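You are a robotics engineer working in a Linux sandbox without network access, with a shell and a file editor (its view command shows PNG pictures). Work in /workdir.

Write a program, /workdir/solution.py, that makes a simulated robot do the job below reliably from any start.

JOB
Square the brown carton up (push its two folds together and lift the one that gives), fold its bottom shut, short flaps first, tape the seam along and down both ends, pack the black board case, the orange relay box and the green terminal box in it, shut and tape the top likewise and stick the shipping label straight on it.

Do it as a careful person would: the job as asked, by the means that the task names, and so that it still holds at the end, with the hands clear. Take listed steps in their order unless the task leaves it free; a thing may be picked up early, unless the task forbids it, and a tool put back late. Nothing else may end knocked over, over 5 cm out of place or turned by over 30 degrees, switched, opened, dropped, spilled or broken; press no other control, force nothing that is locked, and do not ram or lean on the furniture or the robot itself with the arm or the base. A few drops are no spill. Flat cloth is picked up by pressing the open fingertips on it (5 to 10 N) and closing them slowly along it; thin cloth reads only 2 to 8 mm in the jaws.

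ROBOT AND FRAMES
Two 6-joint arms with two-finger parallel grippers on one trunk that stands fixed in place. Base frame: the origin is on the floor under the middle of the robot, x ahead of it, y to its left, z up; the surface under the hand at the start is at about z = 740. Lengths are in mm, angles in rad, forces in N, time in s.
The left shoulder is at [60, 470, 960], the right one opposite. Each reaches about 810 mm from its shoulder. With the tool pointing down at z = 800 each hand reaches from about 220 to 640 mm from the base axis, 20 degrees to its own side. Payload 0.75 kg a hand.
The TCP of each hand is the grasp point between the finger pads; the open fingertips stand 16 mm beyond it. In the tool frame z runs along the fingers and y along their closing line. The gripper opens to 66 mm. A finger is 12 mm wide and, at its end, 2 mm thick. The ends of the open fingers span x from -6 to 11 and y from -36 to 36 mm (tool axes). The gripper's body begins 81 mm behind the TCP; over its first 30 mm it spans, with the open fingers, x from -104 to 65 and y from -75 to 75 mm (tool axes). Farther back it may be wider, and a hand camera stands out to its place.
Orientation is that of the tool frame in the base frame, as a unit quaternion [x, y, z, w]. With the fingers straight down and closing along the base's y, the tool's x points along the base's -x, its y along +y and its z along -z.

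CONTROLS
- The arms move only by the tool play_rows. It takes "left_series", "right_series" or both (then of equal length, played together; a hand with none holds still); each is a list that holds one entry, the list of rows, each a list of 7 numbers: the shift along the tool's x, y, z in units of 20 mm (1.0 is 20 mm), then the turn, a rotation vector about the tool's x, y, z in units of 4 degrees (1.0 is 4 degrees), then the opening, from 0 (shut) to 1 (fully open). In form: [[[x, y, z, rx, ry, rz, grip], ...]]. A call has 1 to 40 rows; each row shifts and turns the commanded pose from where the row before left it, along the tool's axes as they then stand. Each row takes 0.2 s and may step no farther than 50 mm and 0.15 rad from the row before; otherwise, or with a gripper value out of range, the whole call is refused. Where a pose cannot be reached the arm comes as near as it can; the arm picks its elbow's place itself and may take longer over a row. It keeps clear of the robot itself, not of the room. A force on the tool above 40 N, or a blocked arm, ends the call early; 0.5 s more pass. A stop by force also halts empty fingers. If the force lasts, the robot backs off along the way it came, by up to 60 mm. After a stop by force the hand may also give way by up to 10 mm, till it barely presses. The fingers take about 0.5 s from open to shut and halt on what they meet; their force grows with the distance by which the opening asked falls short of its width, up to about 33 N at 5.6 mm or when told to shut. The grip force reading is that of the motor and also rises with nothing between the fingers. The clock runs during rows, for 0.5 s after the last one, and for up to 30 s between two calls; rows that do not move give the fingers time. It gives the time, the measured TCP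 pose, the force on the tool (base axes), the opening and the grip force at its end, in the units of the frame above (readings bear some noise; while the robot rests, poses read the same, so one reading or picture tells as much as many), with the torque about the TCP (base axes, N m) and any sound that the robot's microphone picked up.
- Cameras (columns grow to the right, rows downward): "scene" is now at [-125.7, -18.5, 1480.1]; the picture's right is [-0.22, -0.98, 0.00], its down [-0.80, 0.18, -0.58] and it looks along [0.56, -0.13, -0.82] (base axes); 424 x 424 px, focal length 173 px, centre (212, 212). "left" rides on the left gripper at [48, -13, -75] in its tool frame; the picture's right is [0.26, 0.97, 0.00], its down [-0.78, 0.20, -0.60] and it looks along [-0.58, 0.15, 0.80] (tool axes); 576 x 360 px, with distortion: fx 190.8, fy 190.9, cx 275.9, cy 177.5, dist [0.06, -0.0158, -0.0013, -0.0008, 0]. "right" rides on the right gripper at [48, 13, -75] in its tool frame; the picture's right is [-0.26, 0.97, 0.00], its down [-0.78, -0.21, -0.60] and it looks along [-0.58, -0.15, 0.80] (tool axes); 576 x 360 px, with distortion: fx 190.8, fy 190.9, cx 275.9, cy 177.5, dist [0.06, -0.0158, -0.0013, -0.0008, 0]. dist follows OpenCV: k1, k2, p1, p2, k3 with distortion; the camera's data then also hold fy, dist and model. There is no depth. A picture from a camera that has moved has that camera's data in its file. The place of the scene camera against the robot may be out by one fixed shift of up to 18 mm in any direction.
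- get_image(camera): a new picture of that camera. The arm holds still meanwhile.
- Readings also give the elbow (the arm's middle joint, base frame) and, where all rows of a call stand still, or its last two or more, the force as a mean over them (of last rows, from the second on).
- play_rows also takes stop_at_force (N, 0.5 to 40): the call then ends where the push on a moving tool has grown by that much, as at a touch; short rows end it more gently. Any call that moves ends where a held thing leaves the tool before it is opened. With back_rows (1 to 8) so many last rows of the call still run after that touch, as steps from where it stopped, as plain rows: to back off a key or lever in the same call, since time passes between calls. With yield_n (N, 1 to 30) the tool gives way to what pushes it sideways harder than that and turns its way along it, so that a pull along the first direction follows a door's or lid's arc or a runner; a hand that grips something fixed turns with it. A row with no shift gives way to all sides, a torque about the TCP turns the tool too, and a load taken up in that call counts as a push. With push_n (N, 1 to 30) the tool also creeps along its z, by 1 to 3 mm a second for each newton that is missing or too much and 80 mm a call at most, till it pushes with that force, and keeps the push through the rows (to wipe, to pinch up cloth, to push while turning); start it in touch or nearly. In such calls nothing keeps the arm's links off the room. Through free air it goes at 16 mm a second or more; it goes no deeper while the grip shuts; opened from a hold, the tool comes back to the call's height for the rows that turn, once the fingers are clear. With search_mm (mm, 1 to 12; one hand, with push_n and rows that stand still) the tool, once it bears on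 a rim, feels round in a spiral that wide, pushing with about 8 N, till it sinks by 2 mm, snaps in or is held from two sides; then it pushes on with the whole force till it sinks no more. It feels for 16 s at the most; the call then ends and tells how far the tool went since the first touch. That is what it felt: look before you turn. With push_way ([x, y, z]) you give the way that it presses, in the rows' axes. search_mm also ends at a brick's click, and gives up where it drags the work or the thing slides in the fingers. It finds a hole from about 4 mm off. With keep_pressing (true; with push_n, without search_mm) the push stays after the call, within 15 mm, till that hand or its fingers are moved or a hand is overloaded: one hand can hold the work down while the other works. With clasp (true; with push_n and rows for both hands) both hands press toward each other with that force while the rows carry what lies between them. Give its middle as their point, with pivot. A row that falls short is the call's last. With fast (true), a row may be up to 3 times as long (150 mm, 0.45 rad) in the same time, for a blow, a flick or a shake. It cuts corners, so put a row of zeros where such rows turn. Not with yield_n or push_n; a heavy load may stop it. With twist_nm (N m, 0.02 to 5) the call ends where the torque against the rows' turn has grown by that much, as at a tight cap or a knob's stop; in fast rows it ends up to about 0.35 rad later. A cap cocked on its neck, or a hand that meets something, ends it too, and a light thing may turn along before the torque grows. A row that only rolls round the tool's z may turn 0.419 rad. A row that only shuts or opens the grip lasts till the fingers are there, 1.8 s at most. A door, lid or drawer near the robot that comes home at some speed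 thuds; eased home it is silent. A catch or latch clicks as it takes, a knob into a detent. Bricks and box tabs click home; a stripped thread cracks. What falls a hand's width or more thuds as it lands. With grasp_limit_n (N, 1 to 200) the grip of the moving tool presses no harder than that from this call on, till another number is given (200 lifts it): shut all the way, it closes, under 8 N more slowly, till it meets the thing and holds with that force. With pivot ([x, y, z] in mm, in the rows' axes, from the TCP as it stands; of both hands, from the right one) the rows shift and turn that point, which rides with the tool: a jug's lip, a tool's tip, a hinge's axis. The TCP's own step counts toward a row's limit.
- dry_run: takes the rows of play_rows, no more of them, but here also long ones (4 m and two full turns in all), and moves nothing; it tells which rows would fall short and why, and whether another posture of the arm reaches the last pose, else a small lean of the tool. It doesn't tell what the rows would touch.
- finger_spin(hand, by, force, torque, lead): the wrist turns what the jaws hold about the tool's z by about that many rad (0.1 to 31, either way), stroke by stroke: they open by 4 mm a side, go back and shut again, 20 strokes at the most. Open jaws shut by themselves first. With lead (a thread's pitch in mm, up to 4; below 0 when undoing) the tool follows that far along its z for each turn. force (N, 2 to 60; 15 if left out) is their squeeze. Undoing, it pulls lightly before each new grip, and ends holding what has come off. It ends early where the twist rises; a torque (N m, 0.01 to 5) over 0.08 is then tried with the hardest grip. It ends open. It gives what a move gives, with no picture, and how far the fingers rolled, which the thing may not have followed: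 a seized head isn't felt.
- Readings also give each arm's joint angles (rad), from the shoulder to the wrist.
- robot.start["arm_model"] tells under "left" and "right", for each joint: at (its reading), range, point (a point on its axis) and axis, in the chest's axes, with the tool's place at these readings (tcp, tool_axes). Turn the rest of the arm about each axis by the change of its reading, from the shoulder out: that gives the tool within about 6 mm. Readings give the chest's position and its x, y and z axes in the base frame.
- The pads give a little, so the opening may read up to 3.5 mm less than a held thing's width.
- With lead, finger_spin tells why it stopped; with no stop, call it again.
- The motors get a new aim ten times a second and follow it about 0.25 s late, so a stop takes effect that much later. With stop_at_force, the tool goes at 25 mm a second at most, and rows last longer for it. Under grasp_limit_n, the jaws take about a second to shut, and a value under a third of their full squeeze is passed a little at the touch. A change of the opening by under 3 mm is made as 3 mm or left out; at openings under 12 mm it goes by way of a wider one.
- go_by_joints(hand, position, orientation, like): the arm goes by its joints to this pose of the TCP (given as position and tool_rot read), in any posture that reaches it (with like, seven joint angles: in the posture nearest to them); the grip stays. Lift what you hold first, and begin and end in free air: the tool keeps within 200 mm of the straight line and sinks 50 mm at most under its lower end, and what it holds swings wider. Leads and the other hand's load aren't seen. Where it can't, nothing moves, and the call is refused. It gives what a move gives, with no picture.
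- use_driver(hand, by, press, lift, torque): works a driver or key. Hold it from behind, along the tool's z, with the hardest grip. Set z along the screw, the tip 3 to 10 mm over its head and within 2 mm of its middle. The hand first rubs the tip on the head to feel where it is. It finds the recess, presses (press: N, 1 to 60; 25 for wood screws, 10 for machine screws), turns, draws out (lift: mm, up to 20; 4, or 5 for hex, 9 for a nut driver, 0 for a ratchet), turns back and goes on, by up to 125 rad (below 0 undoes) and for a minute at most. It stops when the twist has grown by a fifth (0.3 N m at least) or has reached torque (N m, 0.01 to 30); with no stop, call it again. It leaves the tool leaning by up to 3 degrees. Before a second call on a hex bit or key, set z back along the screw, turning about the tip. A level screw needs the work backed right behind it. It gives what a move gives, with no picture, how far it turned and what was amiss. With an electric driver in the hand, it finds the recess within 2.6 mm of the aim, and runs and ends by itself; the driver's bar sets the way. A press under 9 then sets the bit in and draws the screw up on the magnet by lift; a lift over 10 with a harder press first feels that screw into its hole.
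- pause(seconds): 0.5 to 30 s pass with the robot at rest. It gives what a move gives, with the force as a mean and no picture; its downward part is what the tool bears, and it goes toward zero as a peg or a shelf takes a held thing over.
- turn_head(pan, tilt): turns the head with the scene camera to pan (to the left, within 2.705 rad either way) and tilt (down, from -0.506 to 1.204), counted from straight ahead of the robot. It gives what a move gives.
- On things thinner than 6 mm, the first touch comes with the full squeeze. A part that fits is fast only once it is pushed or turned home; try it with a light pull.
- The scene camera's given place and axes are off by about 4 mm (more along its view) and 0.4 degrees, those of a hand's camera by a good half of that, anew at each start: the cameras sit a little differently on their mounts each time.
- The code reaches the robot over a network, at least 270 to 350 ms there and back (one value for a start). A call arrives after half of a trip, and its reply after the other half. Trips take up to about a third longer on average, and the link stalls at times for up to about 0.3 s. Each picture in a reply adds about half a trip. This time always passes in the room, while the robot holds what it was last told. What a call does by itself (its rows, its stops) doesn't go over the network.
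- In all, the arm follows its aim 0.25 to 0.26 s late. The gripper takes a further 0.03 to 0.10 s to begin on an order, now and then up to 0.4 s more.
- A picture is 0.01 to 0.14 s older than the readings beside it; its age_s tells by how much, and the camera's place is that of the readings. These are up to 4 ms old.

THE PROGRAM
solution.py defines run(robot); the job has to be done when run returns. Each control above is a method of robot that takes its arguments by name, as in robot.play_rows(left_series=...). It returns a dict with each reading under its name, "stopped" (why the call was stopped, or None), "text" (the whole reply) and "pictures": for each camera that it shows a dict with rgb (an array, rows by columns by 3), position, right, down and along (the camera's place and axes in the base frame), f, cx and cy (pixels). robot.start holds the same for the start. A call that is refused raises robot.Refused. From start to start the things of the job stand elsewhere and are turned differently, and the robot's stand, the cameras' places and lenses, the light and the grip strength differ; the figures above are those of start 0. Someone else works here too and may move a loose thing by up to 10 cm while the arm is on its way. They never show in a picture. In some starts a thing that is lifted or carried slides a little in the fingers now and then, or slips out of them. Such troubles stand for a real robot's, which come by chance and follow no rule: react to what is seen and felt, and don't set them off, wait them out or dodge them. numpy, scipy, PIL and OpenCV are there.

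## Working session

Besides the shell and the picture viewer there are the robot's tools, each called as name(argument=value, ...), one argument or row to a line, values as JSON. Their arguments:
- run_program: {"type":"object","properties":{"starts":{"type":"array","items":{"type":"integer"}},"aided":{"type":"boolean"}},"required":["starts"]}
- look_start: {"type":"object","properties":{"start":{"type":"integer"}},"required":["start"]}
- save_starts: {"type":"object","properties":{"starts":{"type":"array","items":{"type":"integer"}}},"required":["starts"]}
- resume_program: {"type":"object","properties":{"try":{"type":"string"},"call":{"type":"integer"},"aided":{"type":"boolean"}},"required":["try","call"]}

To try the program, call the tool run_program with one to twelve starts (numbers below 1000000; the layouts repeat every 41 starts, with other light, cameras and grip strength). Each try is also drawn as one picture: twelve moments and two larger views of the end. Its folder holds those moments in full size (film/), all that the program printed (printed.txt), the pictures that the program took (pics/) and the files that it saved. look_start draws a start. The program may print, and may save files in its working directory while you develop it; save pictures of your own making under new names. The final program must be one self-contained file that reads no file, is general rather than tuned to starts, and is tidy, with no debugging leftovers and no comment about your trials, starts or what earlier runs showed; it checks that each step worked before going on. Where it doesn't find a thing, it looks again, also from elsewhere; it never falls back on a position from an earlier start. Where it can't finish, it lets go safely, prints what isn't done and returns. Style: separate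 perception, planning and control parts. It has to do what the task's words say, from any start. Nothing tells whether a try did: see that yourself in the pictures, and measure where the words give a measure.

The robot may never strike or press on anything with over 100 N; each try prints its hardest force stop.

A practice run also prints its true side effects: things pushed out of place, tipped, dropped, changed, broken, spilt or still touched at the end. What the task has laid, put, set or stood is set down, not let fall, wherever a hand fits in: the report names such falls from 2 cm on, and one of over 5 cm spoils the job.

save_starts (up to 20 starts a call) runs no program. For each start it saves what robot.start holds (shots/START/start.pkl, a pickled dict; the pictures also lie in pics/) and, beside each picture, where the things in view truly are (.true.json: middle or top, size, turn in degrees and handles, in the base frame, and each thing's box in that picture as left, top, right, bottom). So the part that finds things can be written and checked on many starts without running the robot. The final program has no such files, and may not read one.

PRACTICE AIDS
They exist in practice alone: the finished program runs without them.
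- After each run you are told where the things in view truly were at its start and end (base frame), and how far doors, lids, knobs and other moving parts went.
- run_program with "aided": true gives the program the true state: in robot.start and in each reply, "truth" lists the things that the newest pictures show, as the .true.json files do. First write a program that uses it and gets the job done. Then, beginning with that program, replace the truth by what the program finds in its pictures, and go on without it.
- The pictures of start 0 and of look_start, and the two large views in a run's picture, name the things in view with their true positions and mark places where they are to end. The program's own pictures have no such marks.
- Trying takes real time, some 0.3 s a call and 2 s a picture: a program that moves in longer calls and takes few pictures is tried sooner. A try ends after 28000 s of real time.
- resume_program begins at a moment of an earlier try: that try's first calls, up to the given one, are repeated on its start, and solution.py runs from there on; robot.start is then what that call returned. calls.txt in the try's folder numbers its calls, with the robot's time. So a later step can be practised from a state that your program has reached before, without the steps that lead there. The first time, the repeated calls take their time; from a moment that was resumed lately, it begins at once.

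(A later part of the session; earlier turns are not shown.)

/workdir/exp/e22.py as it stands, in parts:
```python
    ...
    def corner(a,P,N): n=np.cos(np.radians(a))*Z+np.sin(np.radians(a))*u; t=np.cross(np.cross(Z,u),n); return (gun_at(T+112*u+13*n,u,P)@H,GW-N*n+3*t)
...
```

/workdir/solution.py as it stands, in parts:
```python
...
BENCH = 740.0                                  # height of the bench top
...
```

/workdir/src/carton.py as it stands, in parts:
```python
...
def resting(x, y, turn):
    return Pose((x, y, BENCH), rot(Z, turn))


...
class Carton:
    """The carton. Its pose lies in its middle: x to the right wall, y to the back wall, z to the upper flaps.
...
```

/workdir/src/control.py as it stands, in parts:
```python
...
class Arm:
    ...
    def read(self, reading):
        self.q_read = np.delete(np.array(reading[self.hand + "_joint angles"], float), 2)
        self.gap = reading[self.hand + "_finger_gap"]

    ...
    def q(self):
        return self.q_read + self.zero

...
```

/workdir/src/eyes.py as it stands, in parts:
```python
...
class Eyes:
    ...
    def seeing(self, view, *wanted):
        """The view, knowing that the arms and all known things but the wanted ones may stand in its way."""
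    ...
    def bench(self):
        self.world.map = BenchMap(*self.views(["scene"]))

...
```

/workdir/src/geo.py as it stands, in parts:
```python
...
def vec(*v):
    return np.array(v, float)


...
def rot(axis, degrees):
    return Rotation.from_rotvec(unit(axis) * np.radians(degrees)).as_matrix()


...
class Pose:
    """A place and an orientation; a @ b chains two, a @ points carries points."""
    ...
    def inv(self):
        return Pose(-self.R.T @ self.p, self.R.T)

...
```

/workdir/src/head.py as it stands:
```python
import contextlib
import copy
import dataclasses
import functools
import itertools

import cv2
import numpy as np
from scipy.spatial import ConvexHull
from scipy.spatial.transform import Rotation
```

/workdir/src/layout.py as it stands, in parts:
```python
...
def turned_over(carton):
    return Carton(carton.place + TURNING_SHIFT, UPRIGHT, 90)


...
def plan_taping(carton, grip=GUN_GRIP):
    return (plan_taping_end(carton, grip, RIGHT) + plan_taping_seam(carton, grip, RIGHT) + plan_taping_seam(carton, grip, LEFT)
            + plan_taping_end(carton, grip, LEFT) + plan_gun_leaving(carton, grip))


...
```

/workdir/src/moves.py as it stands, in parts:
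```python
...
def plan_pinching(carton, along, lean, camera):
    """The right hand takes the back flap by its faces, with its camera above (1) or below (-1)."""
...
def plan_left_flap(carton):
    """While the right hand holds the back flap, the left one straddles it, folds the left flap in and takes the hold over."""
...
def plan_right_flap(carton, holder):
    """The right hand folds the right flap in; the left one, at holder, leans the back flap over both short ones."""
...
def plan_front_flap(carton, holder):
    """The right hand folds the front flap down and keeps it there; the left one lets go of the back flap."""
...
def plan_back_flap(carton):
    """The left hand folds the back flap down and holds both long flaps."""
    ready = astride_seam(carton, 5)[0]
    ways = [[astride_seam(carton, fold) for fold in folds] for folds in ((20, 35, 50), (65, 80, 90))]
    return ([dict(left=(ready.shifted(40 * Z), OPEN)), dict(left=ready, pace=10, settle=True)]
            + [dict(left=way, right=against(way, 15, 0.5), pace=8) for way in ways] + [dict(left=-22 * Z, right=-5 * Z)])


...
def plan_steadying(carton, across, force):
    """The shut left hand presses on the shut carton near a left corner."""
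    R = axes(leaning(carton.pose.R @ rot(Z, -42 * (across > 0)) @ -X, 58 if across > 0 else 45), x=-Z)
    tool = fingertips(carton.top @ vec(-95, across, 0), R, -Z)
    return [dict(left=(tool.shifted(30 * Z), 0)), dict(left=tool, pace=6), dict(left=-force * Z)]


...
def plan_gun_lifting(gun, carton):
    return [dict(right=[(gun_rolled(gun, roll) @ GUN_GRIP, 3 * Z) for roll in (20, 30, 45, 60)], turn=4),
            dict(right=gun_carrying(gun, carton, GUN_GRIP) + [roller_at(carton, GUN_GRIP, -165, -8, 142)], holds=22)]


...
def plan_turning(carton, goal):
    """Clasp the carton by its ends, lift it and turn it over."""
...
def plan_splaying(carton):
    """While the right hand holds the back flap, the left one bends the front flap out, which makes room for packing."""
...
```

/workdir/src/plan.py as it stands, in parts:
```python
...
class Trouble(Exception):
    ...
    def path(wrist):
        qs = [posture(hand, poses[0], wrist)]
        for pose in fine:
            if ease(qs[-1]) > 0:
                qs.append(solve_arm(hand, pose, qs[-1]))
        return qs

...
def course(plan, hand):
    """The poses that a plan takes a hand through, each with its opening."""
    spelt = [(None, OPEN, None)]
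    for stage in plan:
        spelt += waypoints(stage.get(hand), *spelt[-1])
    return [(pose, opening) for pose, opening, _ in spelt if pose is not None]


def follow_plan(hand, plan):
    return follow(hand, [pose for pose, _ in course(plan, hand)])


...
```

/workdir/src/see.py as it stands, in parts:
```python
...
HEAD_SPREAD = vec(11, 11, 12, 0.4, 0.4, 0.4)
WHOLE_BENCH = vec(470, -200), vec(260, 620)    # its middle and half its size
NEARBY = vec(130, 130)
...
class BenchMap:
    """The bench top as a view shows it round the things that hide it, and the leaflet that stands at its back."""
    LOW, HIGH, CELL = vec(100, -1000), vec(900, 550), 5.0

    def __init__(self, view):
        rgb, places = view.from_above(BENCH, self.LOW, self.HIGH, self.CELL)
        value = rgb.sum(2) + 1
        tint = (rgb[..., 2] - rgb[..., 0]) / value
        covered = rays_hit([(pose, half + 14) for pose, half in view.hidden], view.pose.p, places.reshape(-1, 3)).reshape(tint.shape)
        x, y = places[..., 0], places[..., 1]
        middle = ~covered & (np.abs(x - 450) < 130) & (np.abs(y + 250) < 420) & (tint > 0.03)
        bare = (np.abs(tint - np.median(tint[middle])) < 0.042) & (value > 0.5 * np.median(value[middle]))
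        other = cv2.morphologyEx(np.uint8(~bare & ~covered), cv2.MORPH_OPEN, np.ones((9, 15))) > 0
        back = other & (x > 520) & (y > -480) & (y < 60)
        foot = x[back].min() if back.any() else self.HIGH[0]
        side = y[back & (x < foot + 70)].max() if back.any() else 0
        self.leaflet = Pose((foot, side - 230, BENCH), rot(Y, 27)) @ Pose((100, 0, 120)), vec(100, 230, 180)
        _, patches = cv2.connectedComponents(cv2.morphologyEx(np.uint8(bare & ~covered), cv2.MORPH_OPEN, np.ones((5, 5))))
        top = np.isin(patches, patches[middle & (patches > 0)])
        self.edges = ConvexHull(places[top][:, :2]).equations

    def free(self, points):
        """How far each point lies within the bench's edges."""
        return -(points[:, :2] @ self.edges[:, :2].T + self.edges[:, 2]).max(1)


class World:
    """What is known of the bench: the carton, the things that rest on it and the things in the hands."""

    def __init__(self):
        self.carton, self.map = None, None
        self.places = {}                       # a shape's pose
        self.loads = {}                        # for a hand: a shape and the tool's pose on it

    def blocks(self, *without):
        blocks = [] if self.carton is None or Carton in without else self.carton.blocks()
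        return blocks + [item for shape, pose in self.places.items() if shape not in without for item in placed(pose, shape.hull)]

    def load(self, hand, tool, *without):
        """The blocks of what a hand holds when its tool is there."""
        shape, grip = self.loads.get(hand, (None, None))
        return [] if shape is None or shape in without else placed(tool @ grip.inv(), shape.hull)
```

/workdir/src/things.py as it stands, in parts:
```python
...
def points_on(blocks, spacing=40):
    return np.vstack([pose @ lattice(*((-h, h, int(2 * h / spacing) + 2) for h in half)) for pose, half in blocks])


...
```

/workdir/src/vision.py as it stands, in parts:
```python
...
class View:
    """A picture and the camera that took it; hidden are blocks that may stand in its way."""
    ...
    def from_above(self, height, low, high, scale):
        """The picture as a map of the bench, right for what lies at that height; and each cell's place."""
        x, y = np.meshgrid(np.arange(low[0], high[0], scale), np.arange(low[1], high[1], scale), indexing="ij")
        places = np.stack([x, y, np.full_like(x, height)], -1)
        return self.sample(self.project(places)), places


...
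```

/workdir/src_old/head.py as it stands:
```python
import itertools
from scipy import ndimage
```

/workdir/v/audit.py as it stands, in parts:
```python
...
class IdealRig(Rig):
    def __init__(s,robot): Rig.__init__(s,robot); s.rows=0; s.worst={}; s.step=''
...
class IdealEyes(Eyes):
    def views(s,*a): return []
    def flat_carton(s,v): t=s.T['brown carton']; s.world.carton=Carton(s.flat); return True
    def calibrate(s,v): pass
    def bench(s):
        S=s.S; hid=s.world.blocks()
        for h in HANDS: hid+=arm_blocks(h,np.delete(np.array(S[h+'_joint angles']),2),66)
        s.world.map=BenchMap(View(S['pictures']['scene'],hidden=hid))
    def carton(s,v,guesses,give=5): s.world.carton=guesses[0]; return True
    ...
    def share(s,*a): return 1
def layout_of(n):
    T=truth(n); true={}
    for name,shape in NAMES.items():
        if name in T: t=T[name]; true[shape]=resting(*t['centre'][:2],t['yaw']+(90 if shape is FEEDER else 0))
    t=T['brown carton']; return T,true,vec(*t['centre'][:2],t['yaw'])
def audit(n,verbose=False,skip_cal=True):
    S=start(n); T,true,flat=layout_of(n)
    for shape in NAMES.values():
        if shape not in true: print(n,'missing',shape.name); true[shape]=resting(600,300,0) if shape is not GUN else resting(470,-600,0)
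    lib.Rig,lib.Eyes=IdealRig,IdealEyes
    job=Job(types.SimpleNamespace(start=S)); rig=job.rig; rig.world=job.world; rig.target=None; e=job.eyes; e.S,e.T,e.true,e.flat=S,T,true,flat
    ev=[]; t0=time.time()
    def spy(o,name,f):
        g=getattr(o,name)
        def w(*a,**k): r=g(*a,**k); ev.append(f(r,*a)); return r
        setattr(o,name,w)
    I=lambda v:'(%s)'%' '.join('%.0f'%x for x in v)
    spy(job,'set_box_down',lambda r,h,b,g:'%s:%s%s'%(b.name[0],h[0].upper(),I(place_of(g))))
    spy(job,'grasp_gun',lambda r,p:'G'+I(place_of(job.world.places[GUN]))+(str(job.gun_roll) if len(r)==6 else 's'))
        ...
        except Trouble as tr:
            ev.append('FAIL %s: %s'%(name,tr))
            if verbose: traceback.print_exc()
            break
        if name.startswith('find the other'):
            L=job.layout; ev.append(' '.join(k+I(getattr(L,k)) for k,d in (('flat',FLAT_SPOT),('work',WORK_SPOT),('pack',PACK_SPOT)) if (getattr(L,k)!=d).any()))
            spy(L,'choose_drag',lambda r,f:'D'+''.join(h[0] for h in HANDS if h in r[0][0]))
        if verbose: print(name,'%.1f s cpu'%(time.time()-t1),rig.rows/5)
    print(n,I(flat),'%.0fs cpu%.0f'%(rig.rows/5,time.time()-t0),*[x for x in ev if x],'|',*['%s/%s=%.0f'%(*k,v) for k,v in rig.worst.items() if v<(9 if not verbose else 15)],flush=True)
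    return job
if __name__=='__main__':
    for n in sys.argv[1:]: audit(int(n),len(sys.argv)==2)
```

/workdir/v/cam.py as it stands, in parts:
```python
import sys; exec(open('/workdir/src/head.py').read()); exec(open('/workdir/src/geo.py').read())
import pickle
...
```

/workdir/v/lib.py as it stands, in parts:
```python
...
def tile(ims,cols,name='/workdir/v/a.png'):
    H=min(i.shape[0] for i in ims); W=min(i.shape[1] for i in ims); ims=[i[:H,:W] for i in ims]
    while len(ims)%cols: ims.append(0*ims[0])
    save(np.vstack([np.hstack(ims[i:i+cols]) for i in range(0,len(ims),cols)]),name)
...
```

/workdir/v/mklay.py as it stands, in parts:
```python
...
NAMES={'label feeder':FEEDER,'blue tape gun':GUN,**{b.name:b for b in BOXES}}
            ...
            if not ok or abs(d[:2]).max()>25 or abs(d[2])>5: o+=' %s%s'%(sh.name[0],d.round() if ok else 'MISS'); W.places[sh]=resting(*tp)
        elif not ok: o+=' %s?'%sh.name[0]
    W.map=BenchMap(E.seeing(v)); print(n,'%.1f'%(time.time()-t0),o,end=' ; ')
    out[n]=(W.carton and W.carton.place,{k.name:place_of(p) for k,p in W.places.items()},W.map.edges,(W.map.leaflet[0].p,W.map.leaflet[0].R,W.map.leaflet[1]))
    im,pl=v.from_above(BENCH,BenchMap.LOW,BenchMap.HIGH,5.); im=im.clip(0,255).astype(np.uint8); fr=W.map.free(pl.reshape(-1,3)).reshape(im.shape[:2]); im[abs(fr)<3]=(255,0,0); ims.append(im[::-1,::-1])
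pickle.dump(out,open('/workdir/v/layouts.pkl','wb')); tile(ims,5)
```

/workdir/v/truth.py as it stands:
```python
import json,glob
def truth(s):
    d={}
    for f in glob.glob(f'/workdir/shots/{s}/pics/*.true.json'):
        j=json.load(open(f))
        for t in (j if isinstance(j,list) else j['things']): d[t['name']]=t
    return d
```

View /workdir/v/a.png

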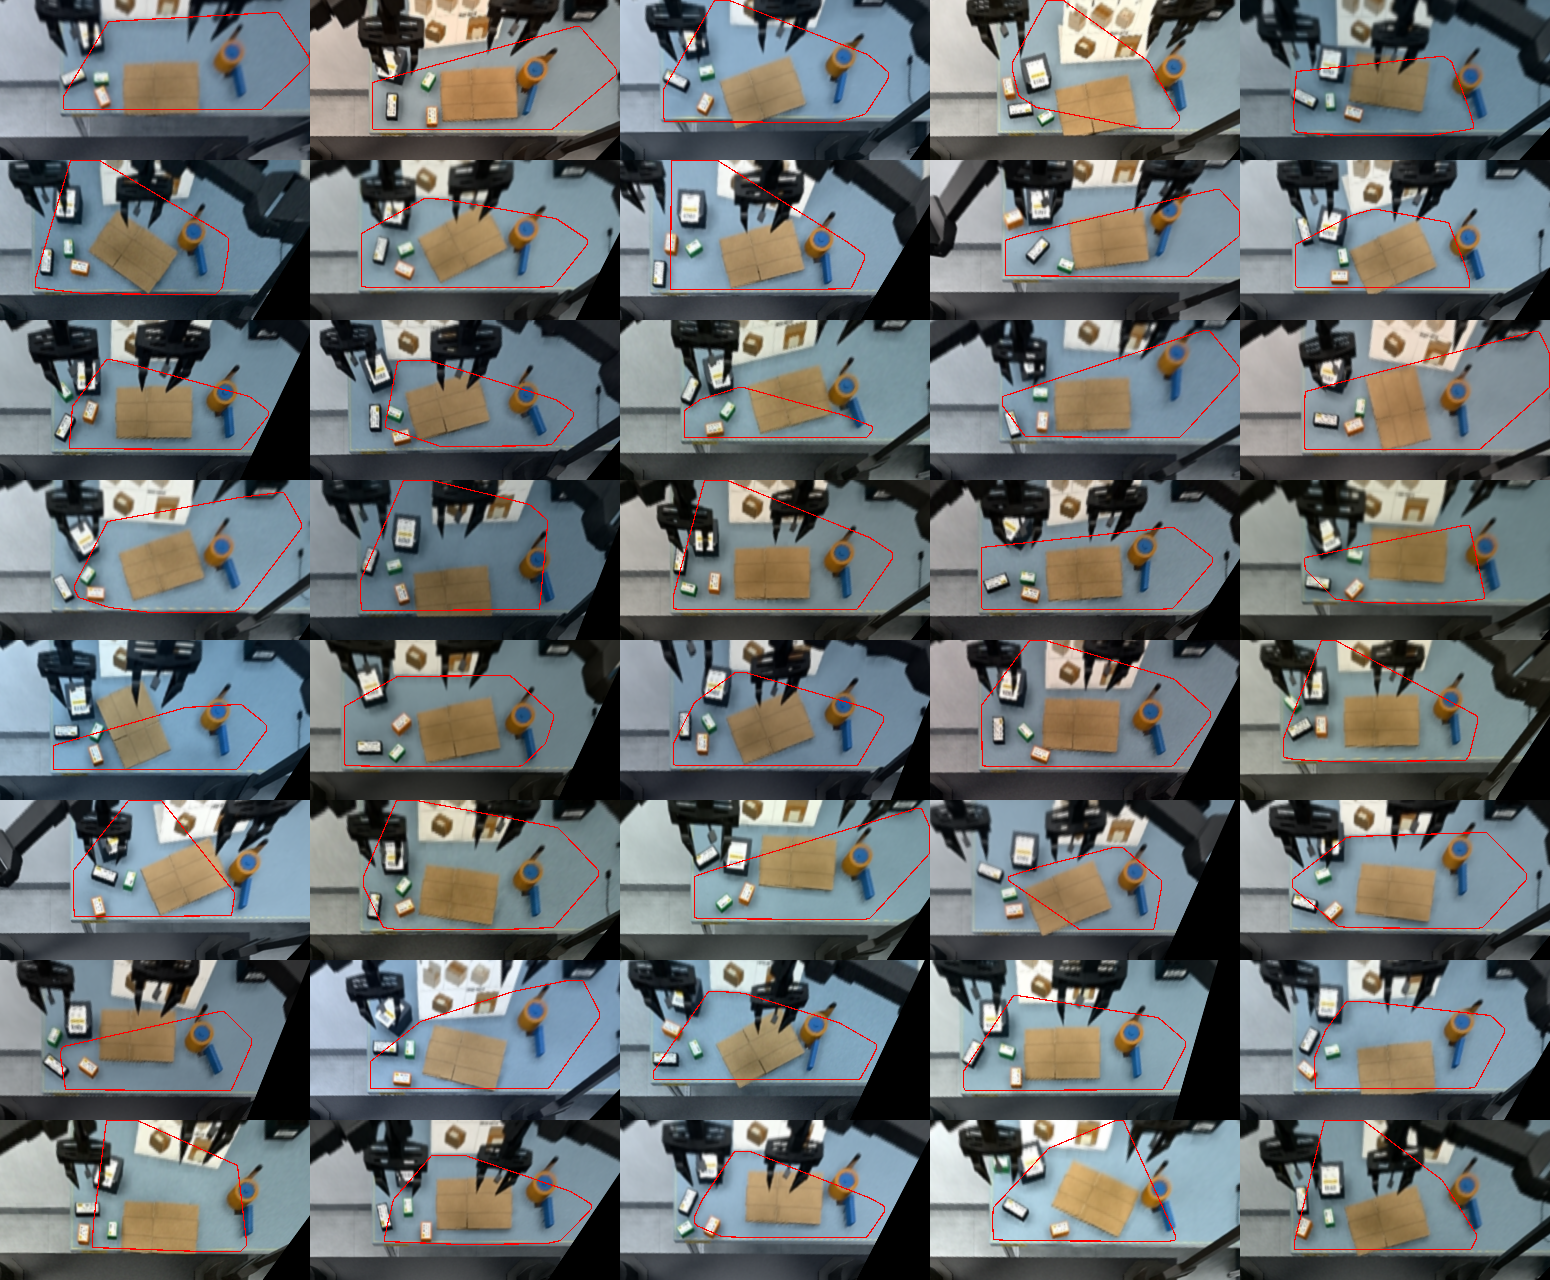

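```bash
cd /workdir && python3 - <<'EOF'
p='/workdir/src/see.py'; s=open(p).read()
s=s.replace('''        top = np.isin(patches, patches[middle & (patches > 0)])
        self.edges = ConvexHull(places[top][:, :2]).equations

    def free(self, points):
        """How far each point lies within the bench's edges."""
        return -(points[:, :2] @ self.edges[:, :2].T + self.edges[:, 2]).max(1)
''','''        top = places[np.isin(patches, patches[middle & (patches > 0)])]
        turn = max(np.arange(-8, 8.1, 0.5), key=lambda turn: np.sum((ahead := top @ rot(Z, turn)[:, 0]) < ahead.min() + 25))
        local, under = top @ rot(Z, turn), things @ rot(Z, turn)
        self.corner = Pose(R=rot(Z, turn)) @ Pose((local[:, 0].min() - 5, np.r_[local[:, 1] + 5, under[:, 1] - 10].max(), 0))

    def free(self, points):
        """How far each point lies within the bench's near and left edges."""
        return ((self.corner.inv() @ points)[:, :2] * vec(1, -1)).min(1)
''').replace('''    def __init__(self, view):
        rgb, places = view.from_above(BENCH, self.LOW''','''    def __init__(self, view, things):
        rgb, places = view.from_above(BENCH, self.LOW''').replace('''"""The bench top as a view shows it round the things that hide it, and''','''"""The bench top as a view shows it round the things on it, given as points, and''')
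s=s.replace("WHOLE_BENCH = vec(470, -200), vec(260, 620)","WHOLE_BENCH = vec(485, -180), vec(235, 570)")
open(p,'w').write(s)
p='/workdir/src/head.py'; s=open(p).read().replace("from scipy.spatial import ConvexHull\n",""); open(p,'w').write(s)
p='/workdir/src/eyes.py'; s=open(p).read().replace('''BenchMap(*self.views(["scene"]))''','''BenchMap(*self.views(["scene"]), points_on(self.world.blocks(Carton)))'''); open(p,'w').write(s)
p='/workdir/v/mklay.py'; s=open(p).read()
s=s.replace("W.map=BenchMap(E.seeing(v)); print(n,'%.1f'%(time.time()-t0),o,end=' ; ')","W.map=BenchMap(E.seeing(v),points_on(W.blocks(Carton)))").replace("W.map.edges","0").replace("tile(ims,5)","tile([cv2.resize(i,None,fx=.7,fy=.7,interpolation=cv2.INTER_AREA) for i in ims],5)")
s=s.replace("        elif not ok: o+=' %s?'%sh.name[0]","        elif not ok or W.places[sh].p[0]<300: print(n,name,'unknown'); W.places[sh]=resting(640,200,0)")
open(p,'w').write(s)
p='/workdir/v/audit.py'; s=open(p).read()
s=s.replace("BenchMap(View(S['pictures']['scene'],hidden=hid))","BenchMap(View(S['pictures']['scene'],hidden=hid),points_on(s.world.blocks(Carton)))")
s=s[:s.index("def layout_of")]+'''LAY=pickle.load(open('/workdir/v/layouts.pkl','rb'))
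def layout_of(n):
    flat,P=LAY[n][:2]; return None,{sh:resting(*P[sh.name]) for sh in NAMES.values()},flat
def plot(job,cloud=None):
    W=job.world; im=np.full((600,1300,3),255,np.uint8); px=lambda p:np.c_[400-p[:,1],780-p[:,0]].astype(np.int32)
    def poly(b,c):
        for pose,half in b: cv2.polylines(im,[cv2.convexHull(px(pose@(CORNERS*half)))],True,c,1)
    if job.layout:
        for p in job.layout.taken if cloud is None else cloud:
            if p[2]<830: cv2.circle(im,tuple(map(int,px(p[None])[0])),2,(255,0,0) if p[2]<785 else (255,190,190),-1)
    poly(W.blocks(),(0,0,0)); poly([W.map.leaflet],(0,0,255)); cv2.polylines(im,[px(W.map.corner@np.array([(600,0,0),(0,0,0),(0,-1400,0.)]))],False,(0,160,0),2)
    return cv2.resize(im,None,fx=.5,fy=.5,interpolation=cv2.INTER_AREA)
'''+s[s.index("def audit("):]
s=s.replace("def flat_carton(s,v): t=s.T['brown carton']; s.world","def flat_carton(s,v): s.world").replace("    lib.Rig,lib.Eyes=IdealRig,IdealEyes\n","    lib.Rig,lib.Eyes=IdealRig,IdealEyes; lib.print=lambda *a:None\n")
s=s.replace("*[x for x in ev if x]","*[x for x,_ in itertools.groupby(x for x in ev if x)]")
s=s.replace("    for n in sys.argv[1:]: audit(int(n),len(sys.argv)==2)","    ims=[plot(audit(int(n),len(sys.argv)==2)) for n in sys.argv[1:]]\n    if len(ims)<9: tile(ims,min(2,len(ims)))")
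open(p,'w').write(s)
EOF
timeout 560 python3 v/mklay.py; cp v/a.png v/b.png; timeout 300 python3 v/audit.py 0 1 3 17 | cut -c1-330
```

```text
29 label feeder unknown
0 (450 -180 -90) 496s cpu9 flat(435 -130 -74) work(415 -158 -75) pack(425 -255 -110) G(546 -591 12)s g:L(380 190 0) o:R(380 -5 -5) o:L(590 220 0) Dr Dlr G(500 -640 -10)12 FAIL turn it over: the left arm cannot reach all the way | tapetom/q3 left=-16
1 (418 -218 -87) 18s cpu1 flat(420 -130 -68) FAIL square the carton up: the right arm cannot reach all the way |
3 (346 -207 -80) 154s cpu5 flat(360 -175 -68) work(340 -188 -70) g:L(560 130 150) Dr Dlr FAIL stand it bottom up: the right arm cannot reach all the way | square up/stand left=7 square up/label left=3
17 (426 -135 -90) 1149s cpu11 flat(420 -130 -68) G(449 -538 4)s o:L(410 100 -60) Dlr G(460 -640 -10)12 b:L(335 -35 155) o:L(335 -35 -25) g:L(335 -35 155) G(460 -640 -10)12 G(460 -640 -10)s | foldhut/ease left=3 tapetop/stand right=-3 stick on/ease left=7
```

View /workdir/v/b.png

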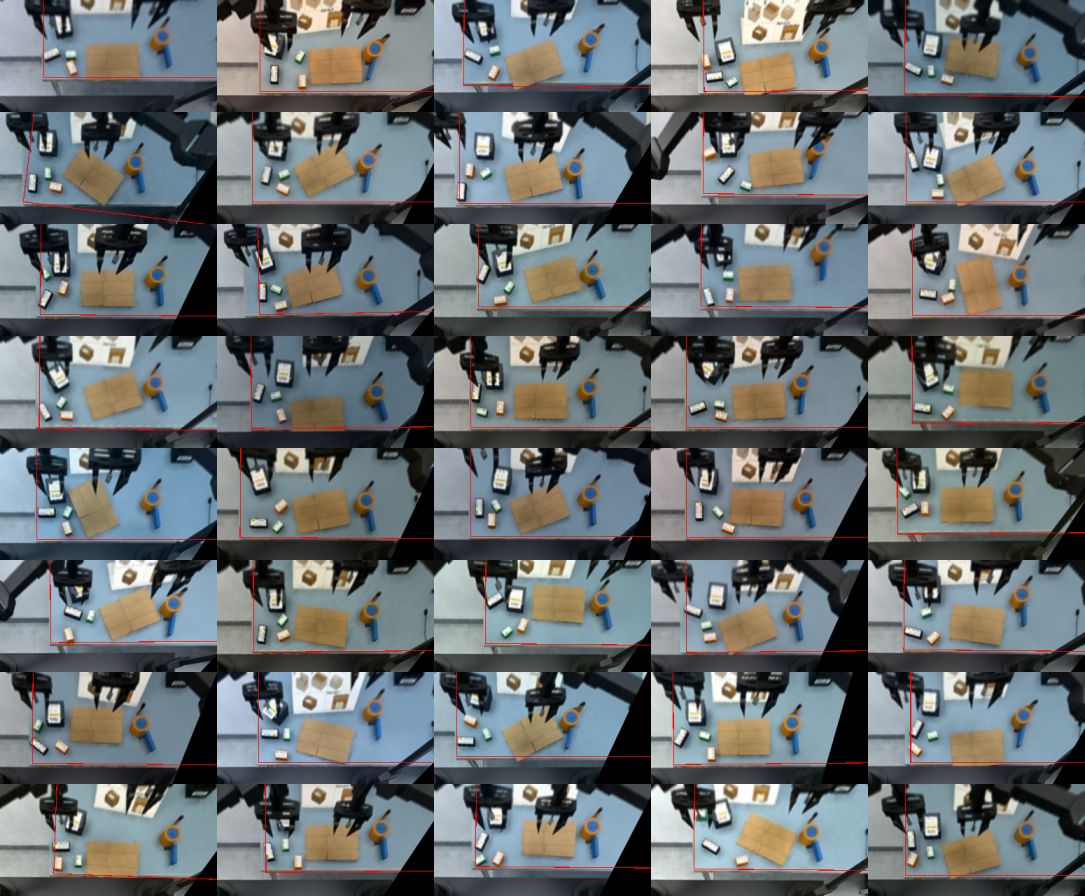

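View /workdir/v/a.png

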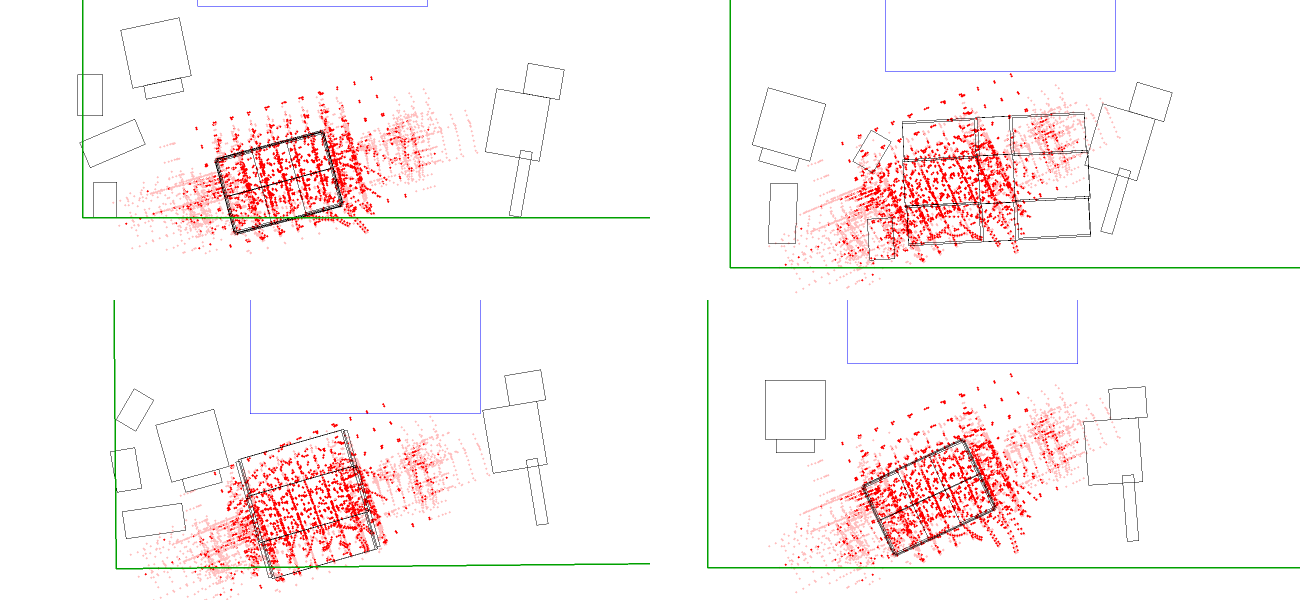

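```bash
cd /workdir && python3 - <<'EOF'
p='/workdir/src/see.py'; s=open(p).read()
a=s.index("        turn = max(np.arange(-8"); b=s.index("class World")
s=s[:a]+'''        self.near, self.left = np.percentile(top[:, 0], 0.5) - 5, max(top[:, 1].max() + 5, things[:, 1].max() - 10)

    def free(self, points):
        """How far each point lies within the bench's near and left edges."""
        return np.minimum(points[:, 0] - self.near, self.left - points[:, 1])


'''+s[b:]
open(p,'w').write(s)
p='/workdir/v/audit.py'; s=open(p).read()
s=s.replace("px(W.map.corner@np.array([(600,0,0),(0,0,0),(0,-1400,0.)]))","px(vec(W.map.near,W.map.left,0)+np.array([(600,0,0),(0,0,0),(0,-1400,0.)]))"); open(p,'w').write(s)
EOF
cat > v/q2.py <<'EOF'
import sys; sys.path.insert(0,'/workdir/v')
from lib import *
def ev(plan,h):
    p,e=follow_plan(h,plan)
    return e*100,(np.degrees(min(q[2] for q in p[1:])) if e>0 else 0)
def table(place):
    o={}
    for st in (BOTTOM_UP,UPRIGHT):
        c=Carton(place,st,90); l=plan_left_flap(c); holder=course(l,'left')[-1][0]; r=plan_right_flap(c,holder); f=plan_front_flap(c,course(r,'left')[-1][0]); b=plan_back_flap(c)
        o.setdefault('Lf',[]).append(ev(l+r+f,'left')); o.setdefault('Lb',[]).append(ev(b,'left')); o.setdefault('Ls',[]).append(ev(plan_steadying(c,62,18),'left'))
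        o.setdefault('R',[]).extend([ev(r,'right'),ev(f,'right'),ev(plan_pinching(c,*((25,52,1) if st==BOTTOM_UP else (20,45,-1))),'right')])
        o.setdefault('G',[]).append(ev(plan_gun_lifting(resting(460,-600,0),c)+plan_taping(c),'right'))
    o['Sp']=[ev(plan_splaying(c),'left')]
    c=Carton(place,BOTTOM_UP,90); t=plan_turning(c,turned_over(c)); o['T']=[ev(t,'left'),ev(t,'right')]
    return ' '.join('%s%3.0f/%2.0f'%(k,*np.min(v,0)) for k,v in o.items())
for yaw in (-75,-65,-55):
  for x in (345,385,425):
    for y in (-190,-158,-125,-95): print(x,y,yaw,table(vec(x,y,yaw)))
EOF
timeout 500 python3 v/q2.py
```

```text
345 -190 -75 Lf  3/64 Lb 26/55 Ls 23/53 R 22/94 G 11/73 Sp 23/68 T 16/92
345 -158 -75 Lf -5/ 0 Lb 20/66 Ls 31/63 R 30/91 G 11/60 Sp 16/79 T 15/100
345 -125 -75 Lf -7/ 0 Lb 16/76 Ls 39/72 R 31/88 G 10/41 Sp  9/88 T 15/107
345 -95 -75 Lf -4/ 0 Lb 14/84 Ls 44/78 R 25/85 G-12/ 0 Sp  5/96 T 14/107
385 -190 -75 Lf  1/53 Lb 34/43 Ls  7/32 R 40/83 G 11/71 Sp 28/63 T  7/86
385 -158 -75 Lf -3/ 0 Lb 28/57 Ls 19/48 R 46/80 G 11/58 Sp 21/74 T  7/94
385 -125 -75 Lf -1/ 0 Lb 24/68 Ls 28/59 R 39/77 G  8/39 Sp 15/84 T  7/96
385 -95 -75 Lf -4/ 0 Lb 22/76 Ls 34/66 R 33/73 G -7/ 0 Sp 12/92 T  7/96
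425 -190 -75 Lf  0/37 Lb-100/ 0 Ls-100/ 0 R 48/70 G 11/69 Sp 35/55 T -2/ 0
425 -158 -75 Lf -1/ 0 Lb 37/44 Ls-100/ 0 R 52/67 G 11/55 Sp 27/67 T -2/ 0
425 -125 -75 Lf -1/ 0 Lb 32/57 Ls 12/40 R 45/63 G  5/34 Sp 22/77 T -1/ 0
425 -95 -75 Lf -4/ 0 Lb 30/66 Ls 21/50 R 40/58 G -9/ 0 Sp 19/85 T -1/ 0
345 -190 -65 Lf  5/72 Lb 21/60 Ls 39/72 R 36/84 G 11/79 Sp 32/63 T 27/92
345 -158 -65 Lf -1/ 0 Lb 12/71 Ls 46/80 R 41/81 G 11/79 Sp 23/75 T 28/93
345 -125 -65 Lf -3/ 0 Lb  5/81 Ls 52/87 R 49/77 G 11/67 Sp 14/85 T 28/93
345 -95 -65 Lf -1/ 0 Lb -1/ 0 Ls 57/93 R 48/73 G 11/53 Sp  8/93 T 28/93
385 -190 -65 Lf 12/64 Lb 26/51 Ls 30/61 R 37/72 G 11/79 Sp 34/58 T 19/80
385 -158 -65 Lf  3/74 Lb 18/64 Ls 37/70 R 43/68 G 11/79 Sp 24/70 T 20/81
385 -125 -65 Lf -2/ 0 Lb 11/74 Ls 44/77 R 49/64 G 11/66 Sp 15/81 T 20/81
385 -95 -65 Lf -3/ 0 Lb  6/82 Ls 49/83 R 49/59 G 11/53 Sp  8/89 T 20/81
425 -190 -65 Lf 17/53 Lb 25/38 Ls 17/45 R 38/56 G 11/79 Sp 34/50 T  9/66
425 -158 -65 Lf  7/64 Lb 25/54 Ls 26/57 R 44/52 G 11/77 Sp 27/64 T 10/67
425 -125 -65 Lf -1/ 0 Lb 18/65 Ls 34/66 R 39/45 G 11/65 Sp 18/75 T 10/67
425 -95 -65 Lf -4/ 0 Lb 14/73 Ls 39/72 R 25/38 G 11/51 Sp 11/84 T 10/66
345 -190 -55 Lf  6/74 Lb 30/62 Ls 50/85 R 26/74 G 11/79 Sp 30/51 T 17/78
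345 -158 -55 Lf  1/85 Lb 21/73 Ls 56/93 R 33/70 G 11/79 Sp 32/66 T 18/79
345 -125 -55 Lf -3/ 0 Lb 14/82 Ls 62/99 R 39/65 G 11/79 Sp 24/78 T 18/78
345 -95 -55 Lf -4/ 0 Lb  8/90 Ls 67/105 R 45/59 G 11/75 Sp 18/87 T 17/77
385 -190 -55 Lf  4/69 Lb 31/54 Ls 43/77 R 27/59 G 11/79 Sp 26/47 T  7/64
385 -158 -55 Lf -2/ 0 Lb 22/66 Ls 49/84 R 33/54 G 11/79 Sp 33/63 T  8/64
385 -125 -55 Lf -8/ 0 Lb 13/77 Ls 55/91 R 39/48 G 11/79 Sp 25/75 T  7/63
385 -95 -55 Lf -6/ 0 Lb  6/84 Ls 60/97 R 28/39 G 11/76 Sp 18/84 T  6/62
425 -190 -55 Lf  7/61 Lb 32/44 Ls 34/66 R 20/37 G 11/79 Sp 20/39 T -2/ 0
425 -158 -55 Lf  2/72 Lb 25/58 Ls 41/75 R-100/ 0 G 11/79 Sp 36/57 T -1/ 0
425 -125 -55 Lf -1/ 0 Lb 16/69 Ls 47/82 R-100/ 0 G 11/79 Sp 27/70 T -2/ 0
425 -95 -55 Lf -5/ 0 Lb  8/77 Ls 52/87 R-100/ 0 G 11/75 Sp 20/79 T -3/ 0
```

```bash
cd /workdir && ls && wc -l src/*.py && cat src/ORDER && cat mk lg
```

```text
__pycache__
cal
exp
lg
lgg
mk
pics
runs
shots
solution.py
src
src_old
start0
v
    45 src/base0.py
    31 src/body.py
    60 src/carton.py
   158 src/control.py
   121 src/dev.py
    86 src/eyes.py
   151 src/geo.py
    68 src/hands.py
     9 src/head.py
   360 src/job.py
   193 src/layout.py
   421 src/moves.py
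   216 src/plan.py
    29 src/replay.py
   144 src/see.py
    55 src/things.py
   219 src/vision.py
  2366 total
head geo carton things body vision see plan moves layout control eyes hands job
#!/bin/bash
# mk exp.py [run call]
cd /workdir; (for f in $(cat src/ORDER) replay dev; do cat src/$f.py; echo; echo; done; cat "$1"; echo; echo "_run=run"; if [ -n "$2" ]; then echo "def run(robot): _run(Replay(robot,'$2',$3))"; else echo "def run(robot): _run(Replay(robot))"; fi) > solution.py; python3 -m py_compile solution.py; date +%T
#!/bin/bash
# lg [from-call] [run]
cd /workdir; date +%T; if [ -n "$2" ]; then d=$(ls -d runs/$2* | tail -1); else d=$(ls -d runs/* | sort -t/ -k2 -n | tail -1); fi; echo $d
awk -v n=${1:-0} '/^#[0-9]+/{split($1,a,"#"); if(a[2]+0>=n) on=1} on||n==0' $d/log.txt | sed 's/ Rw=[0-9.]*//; s/  */ /g' | cut -c1-170; tail -5 $d/printed.txt
```

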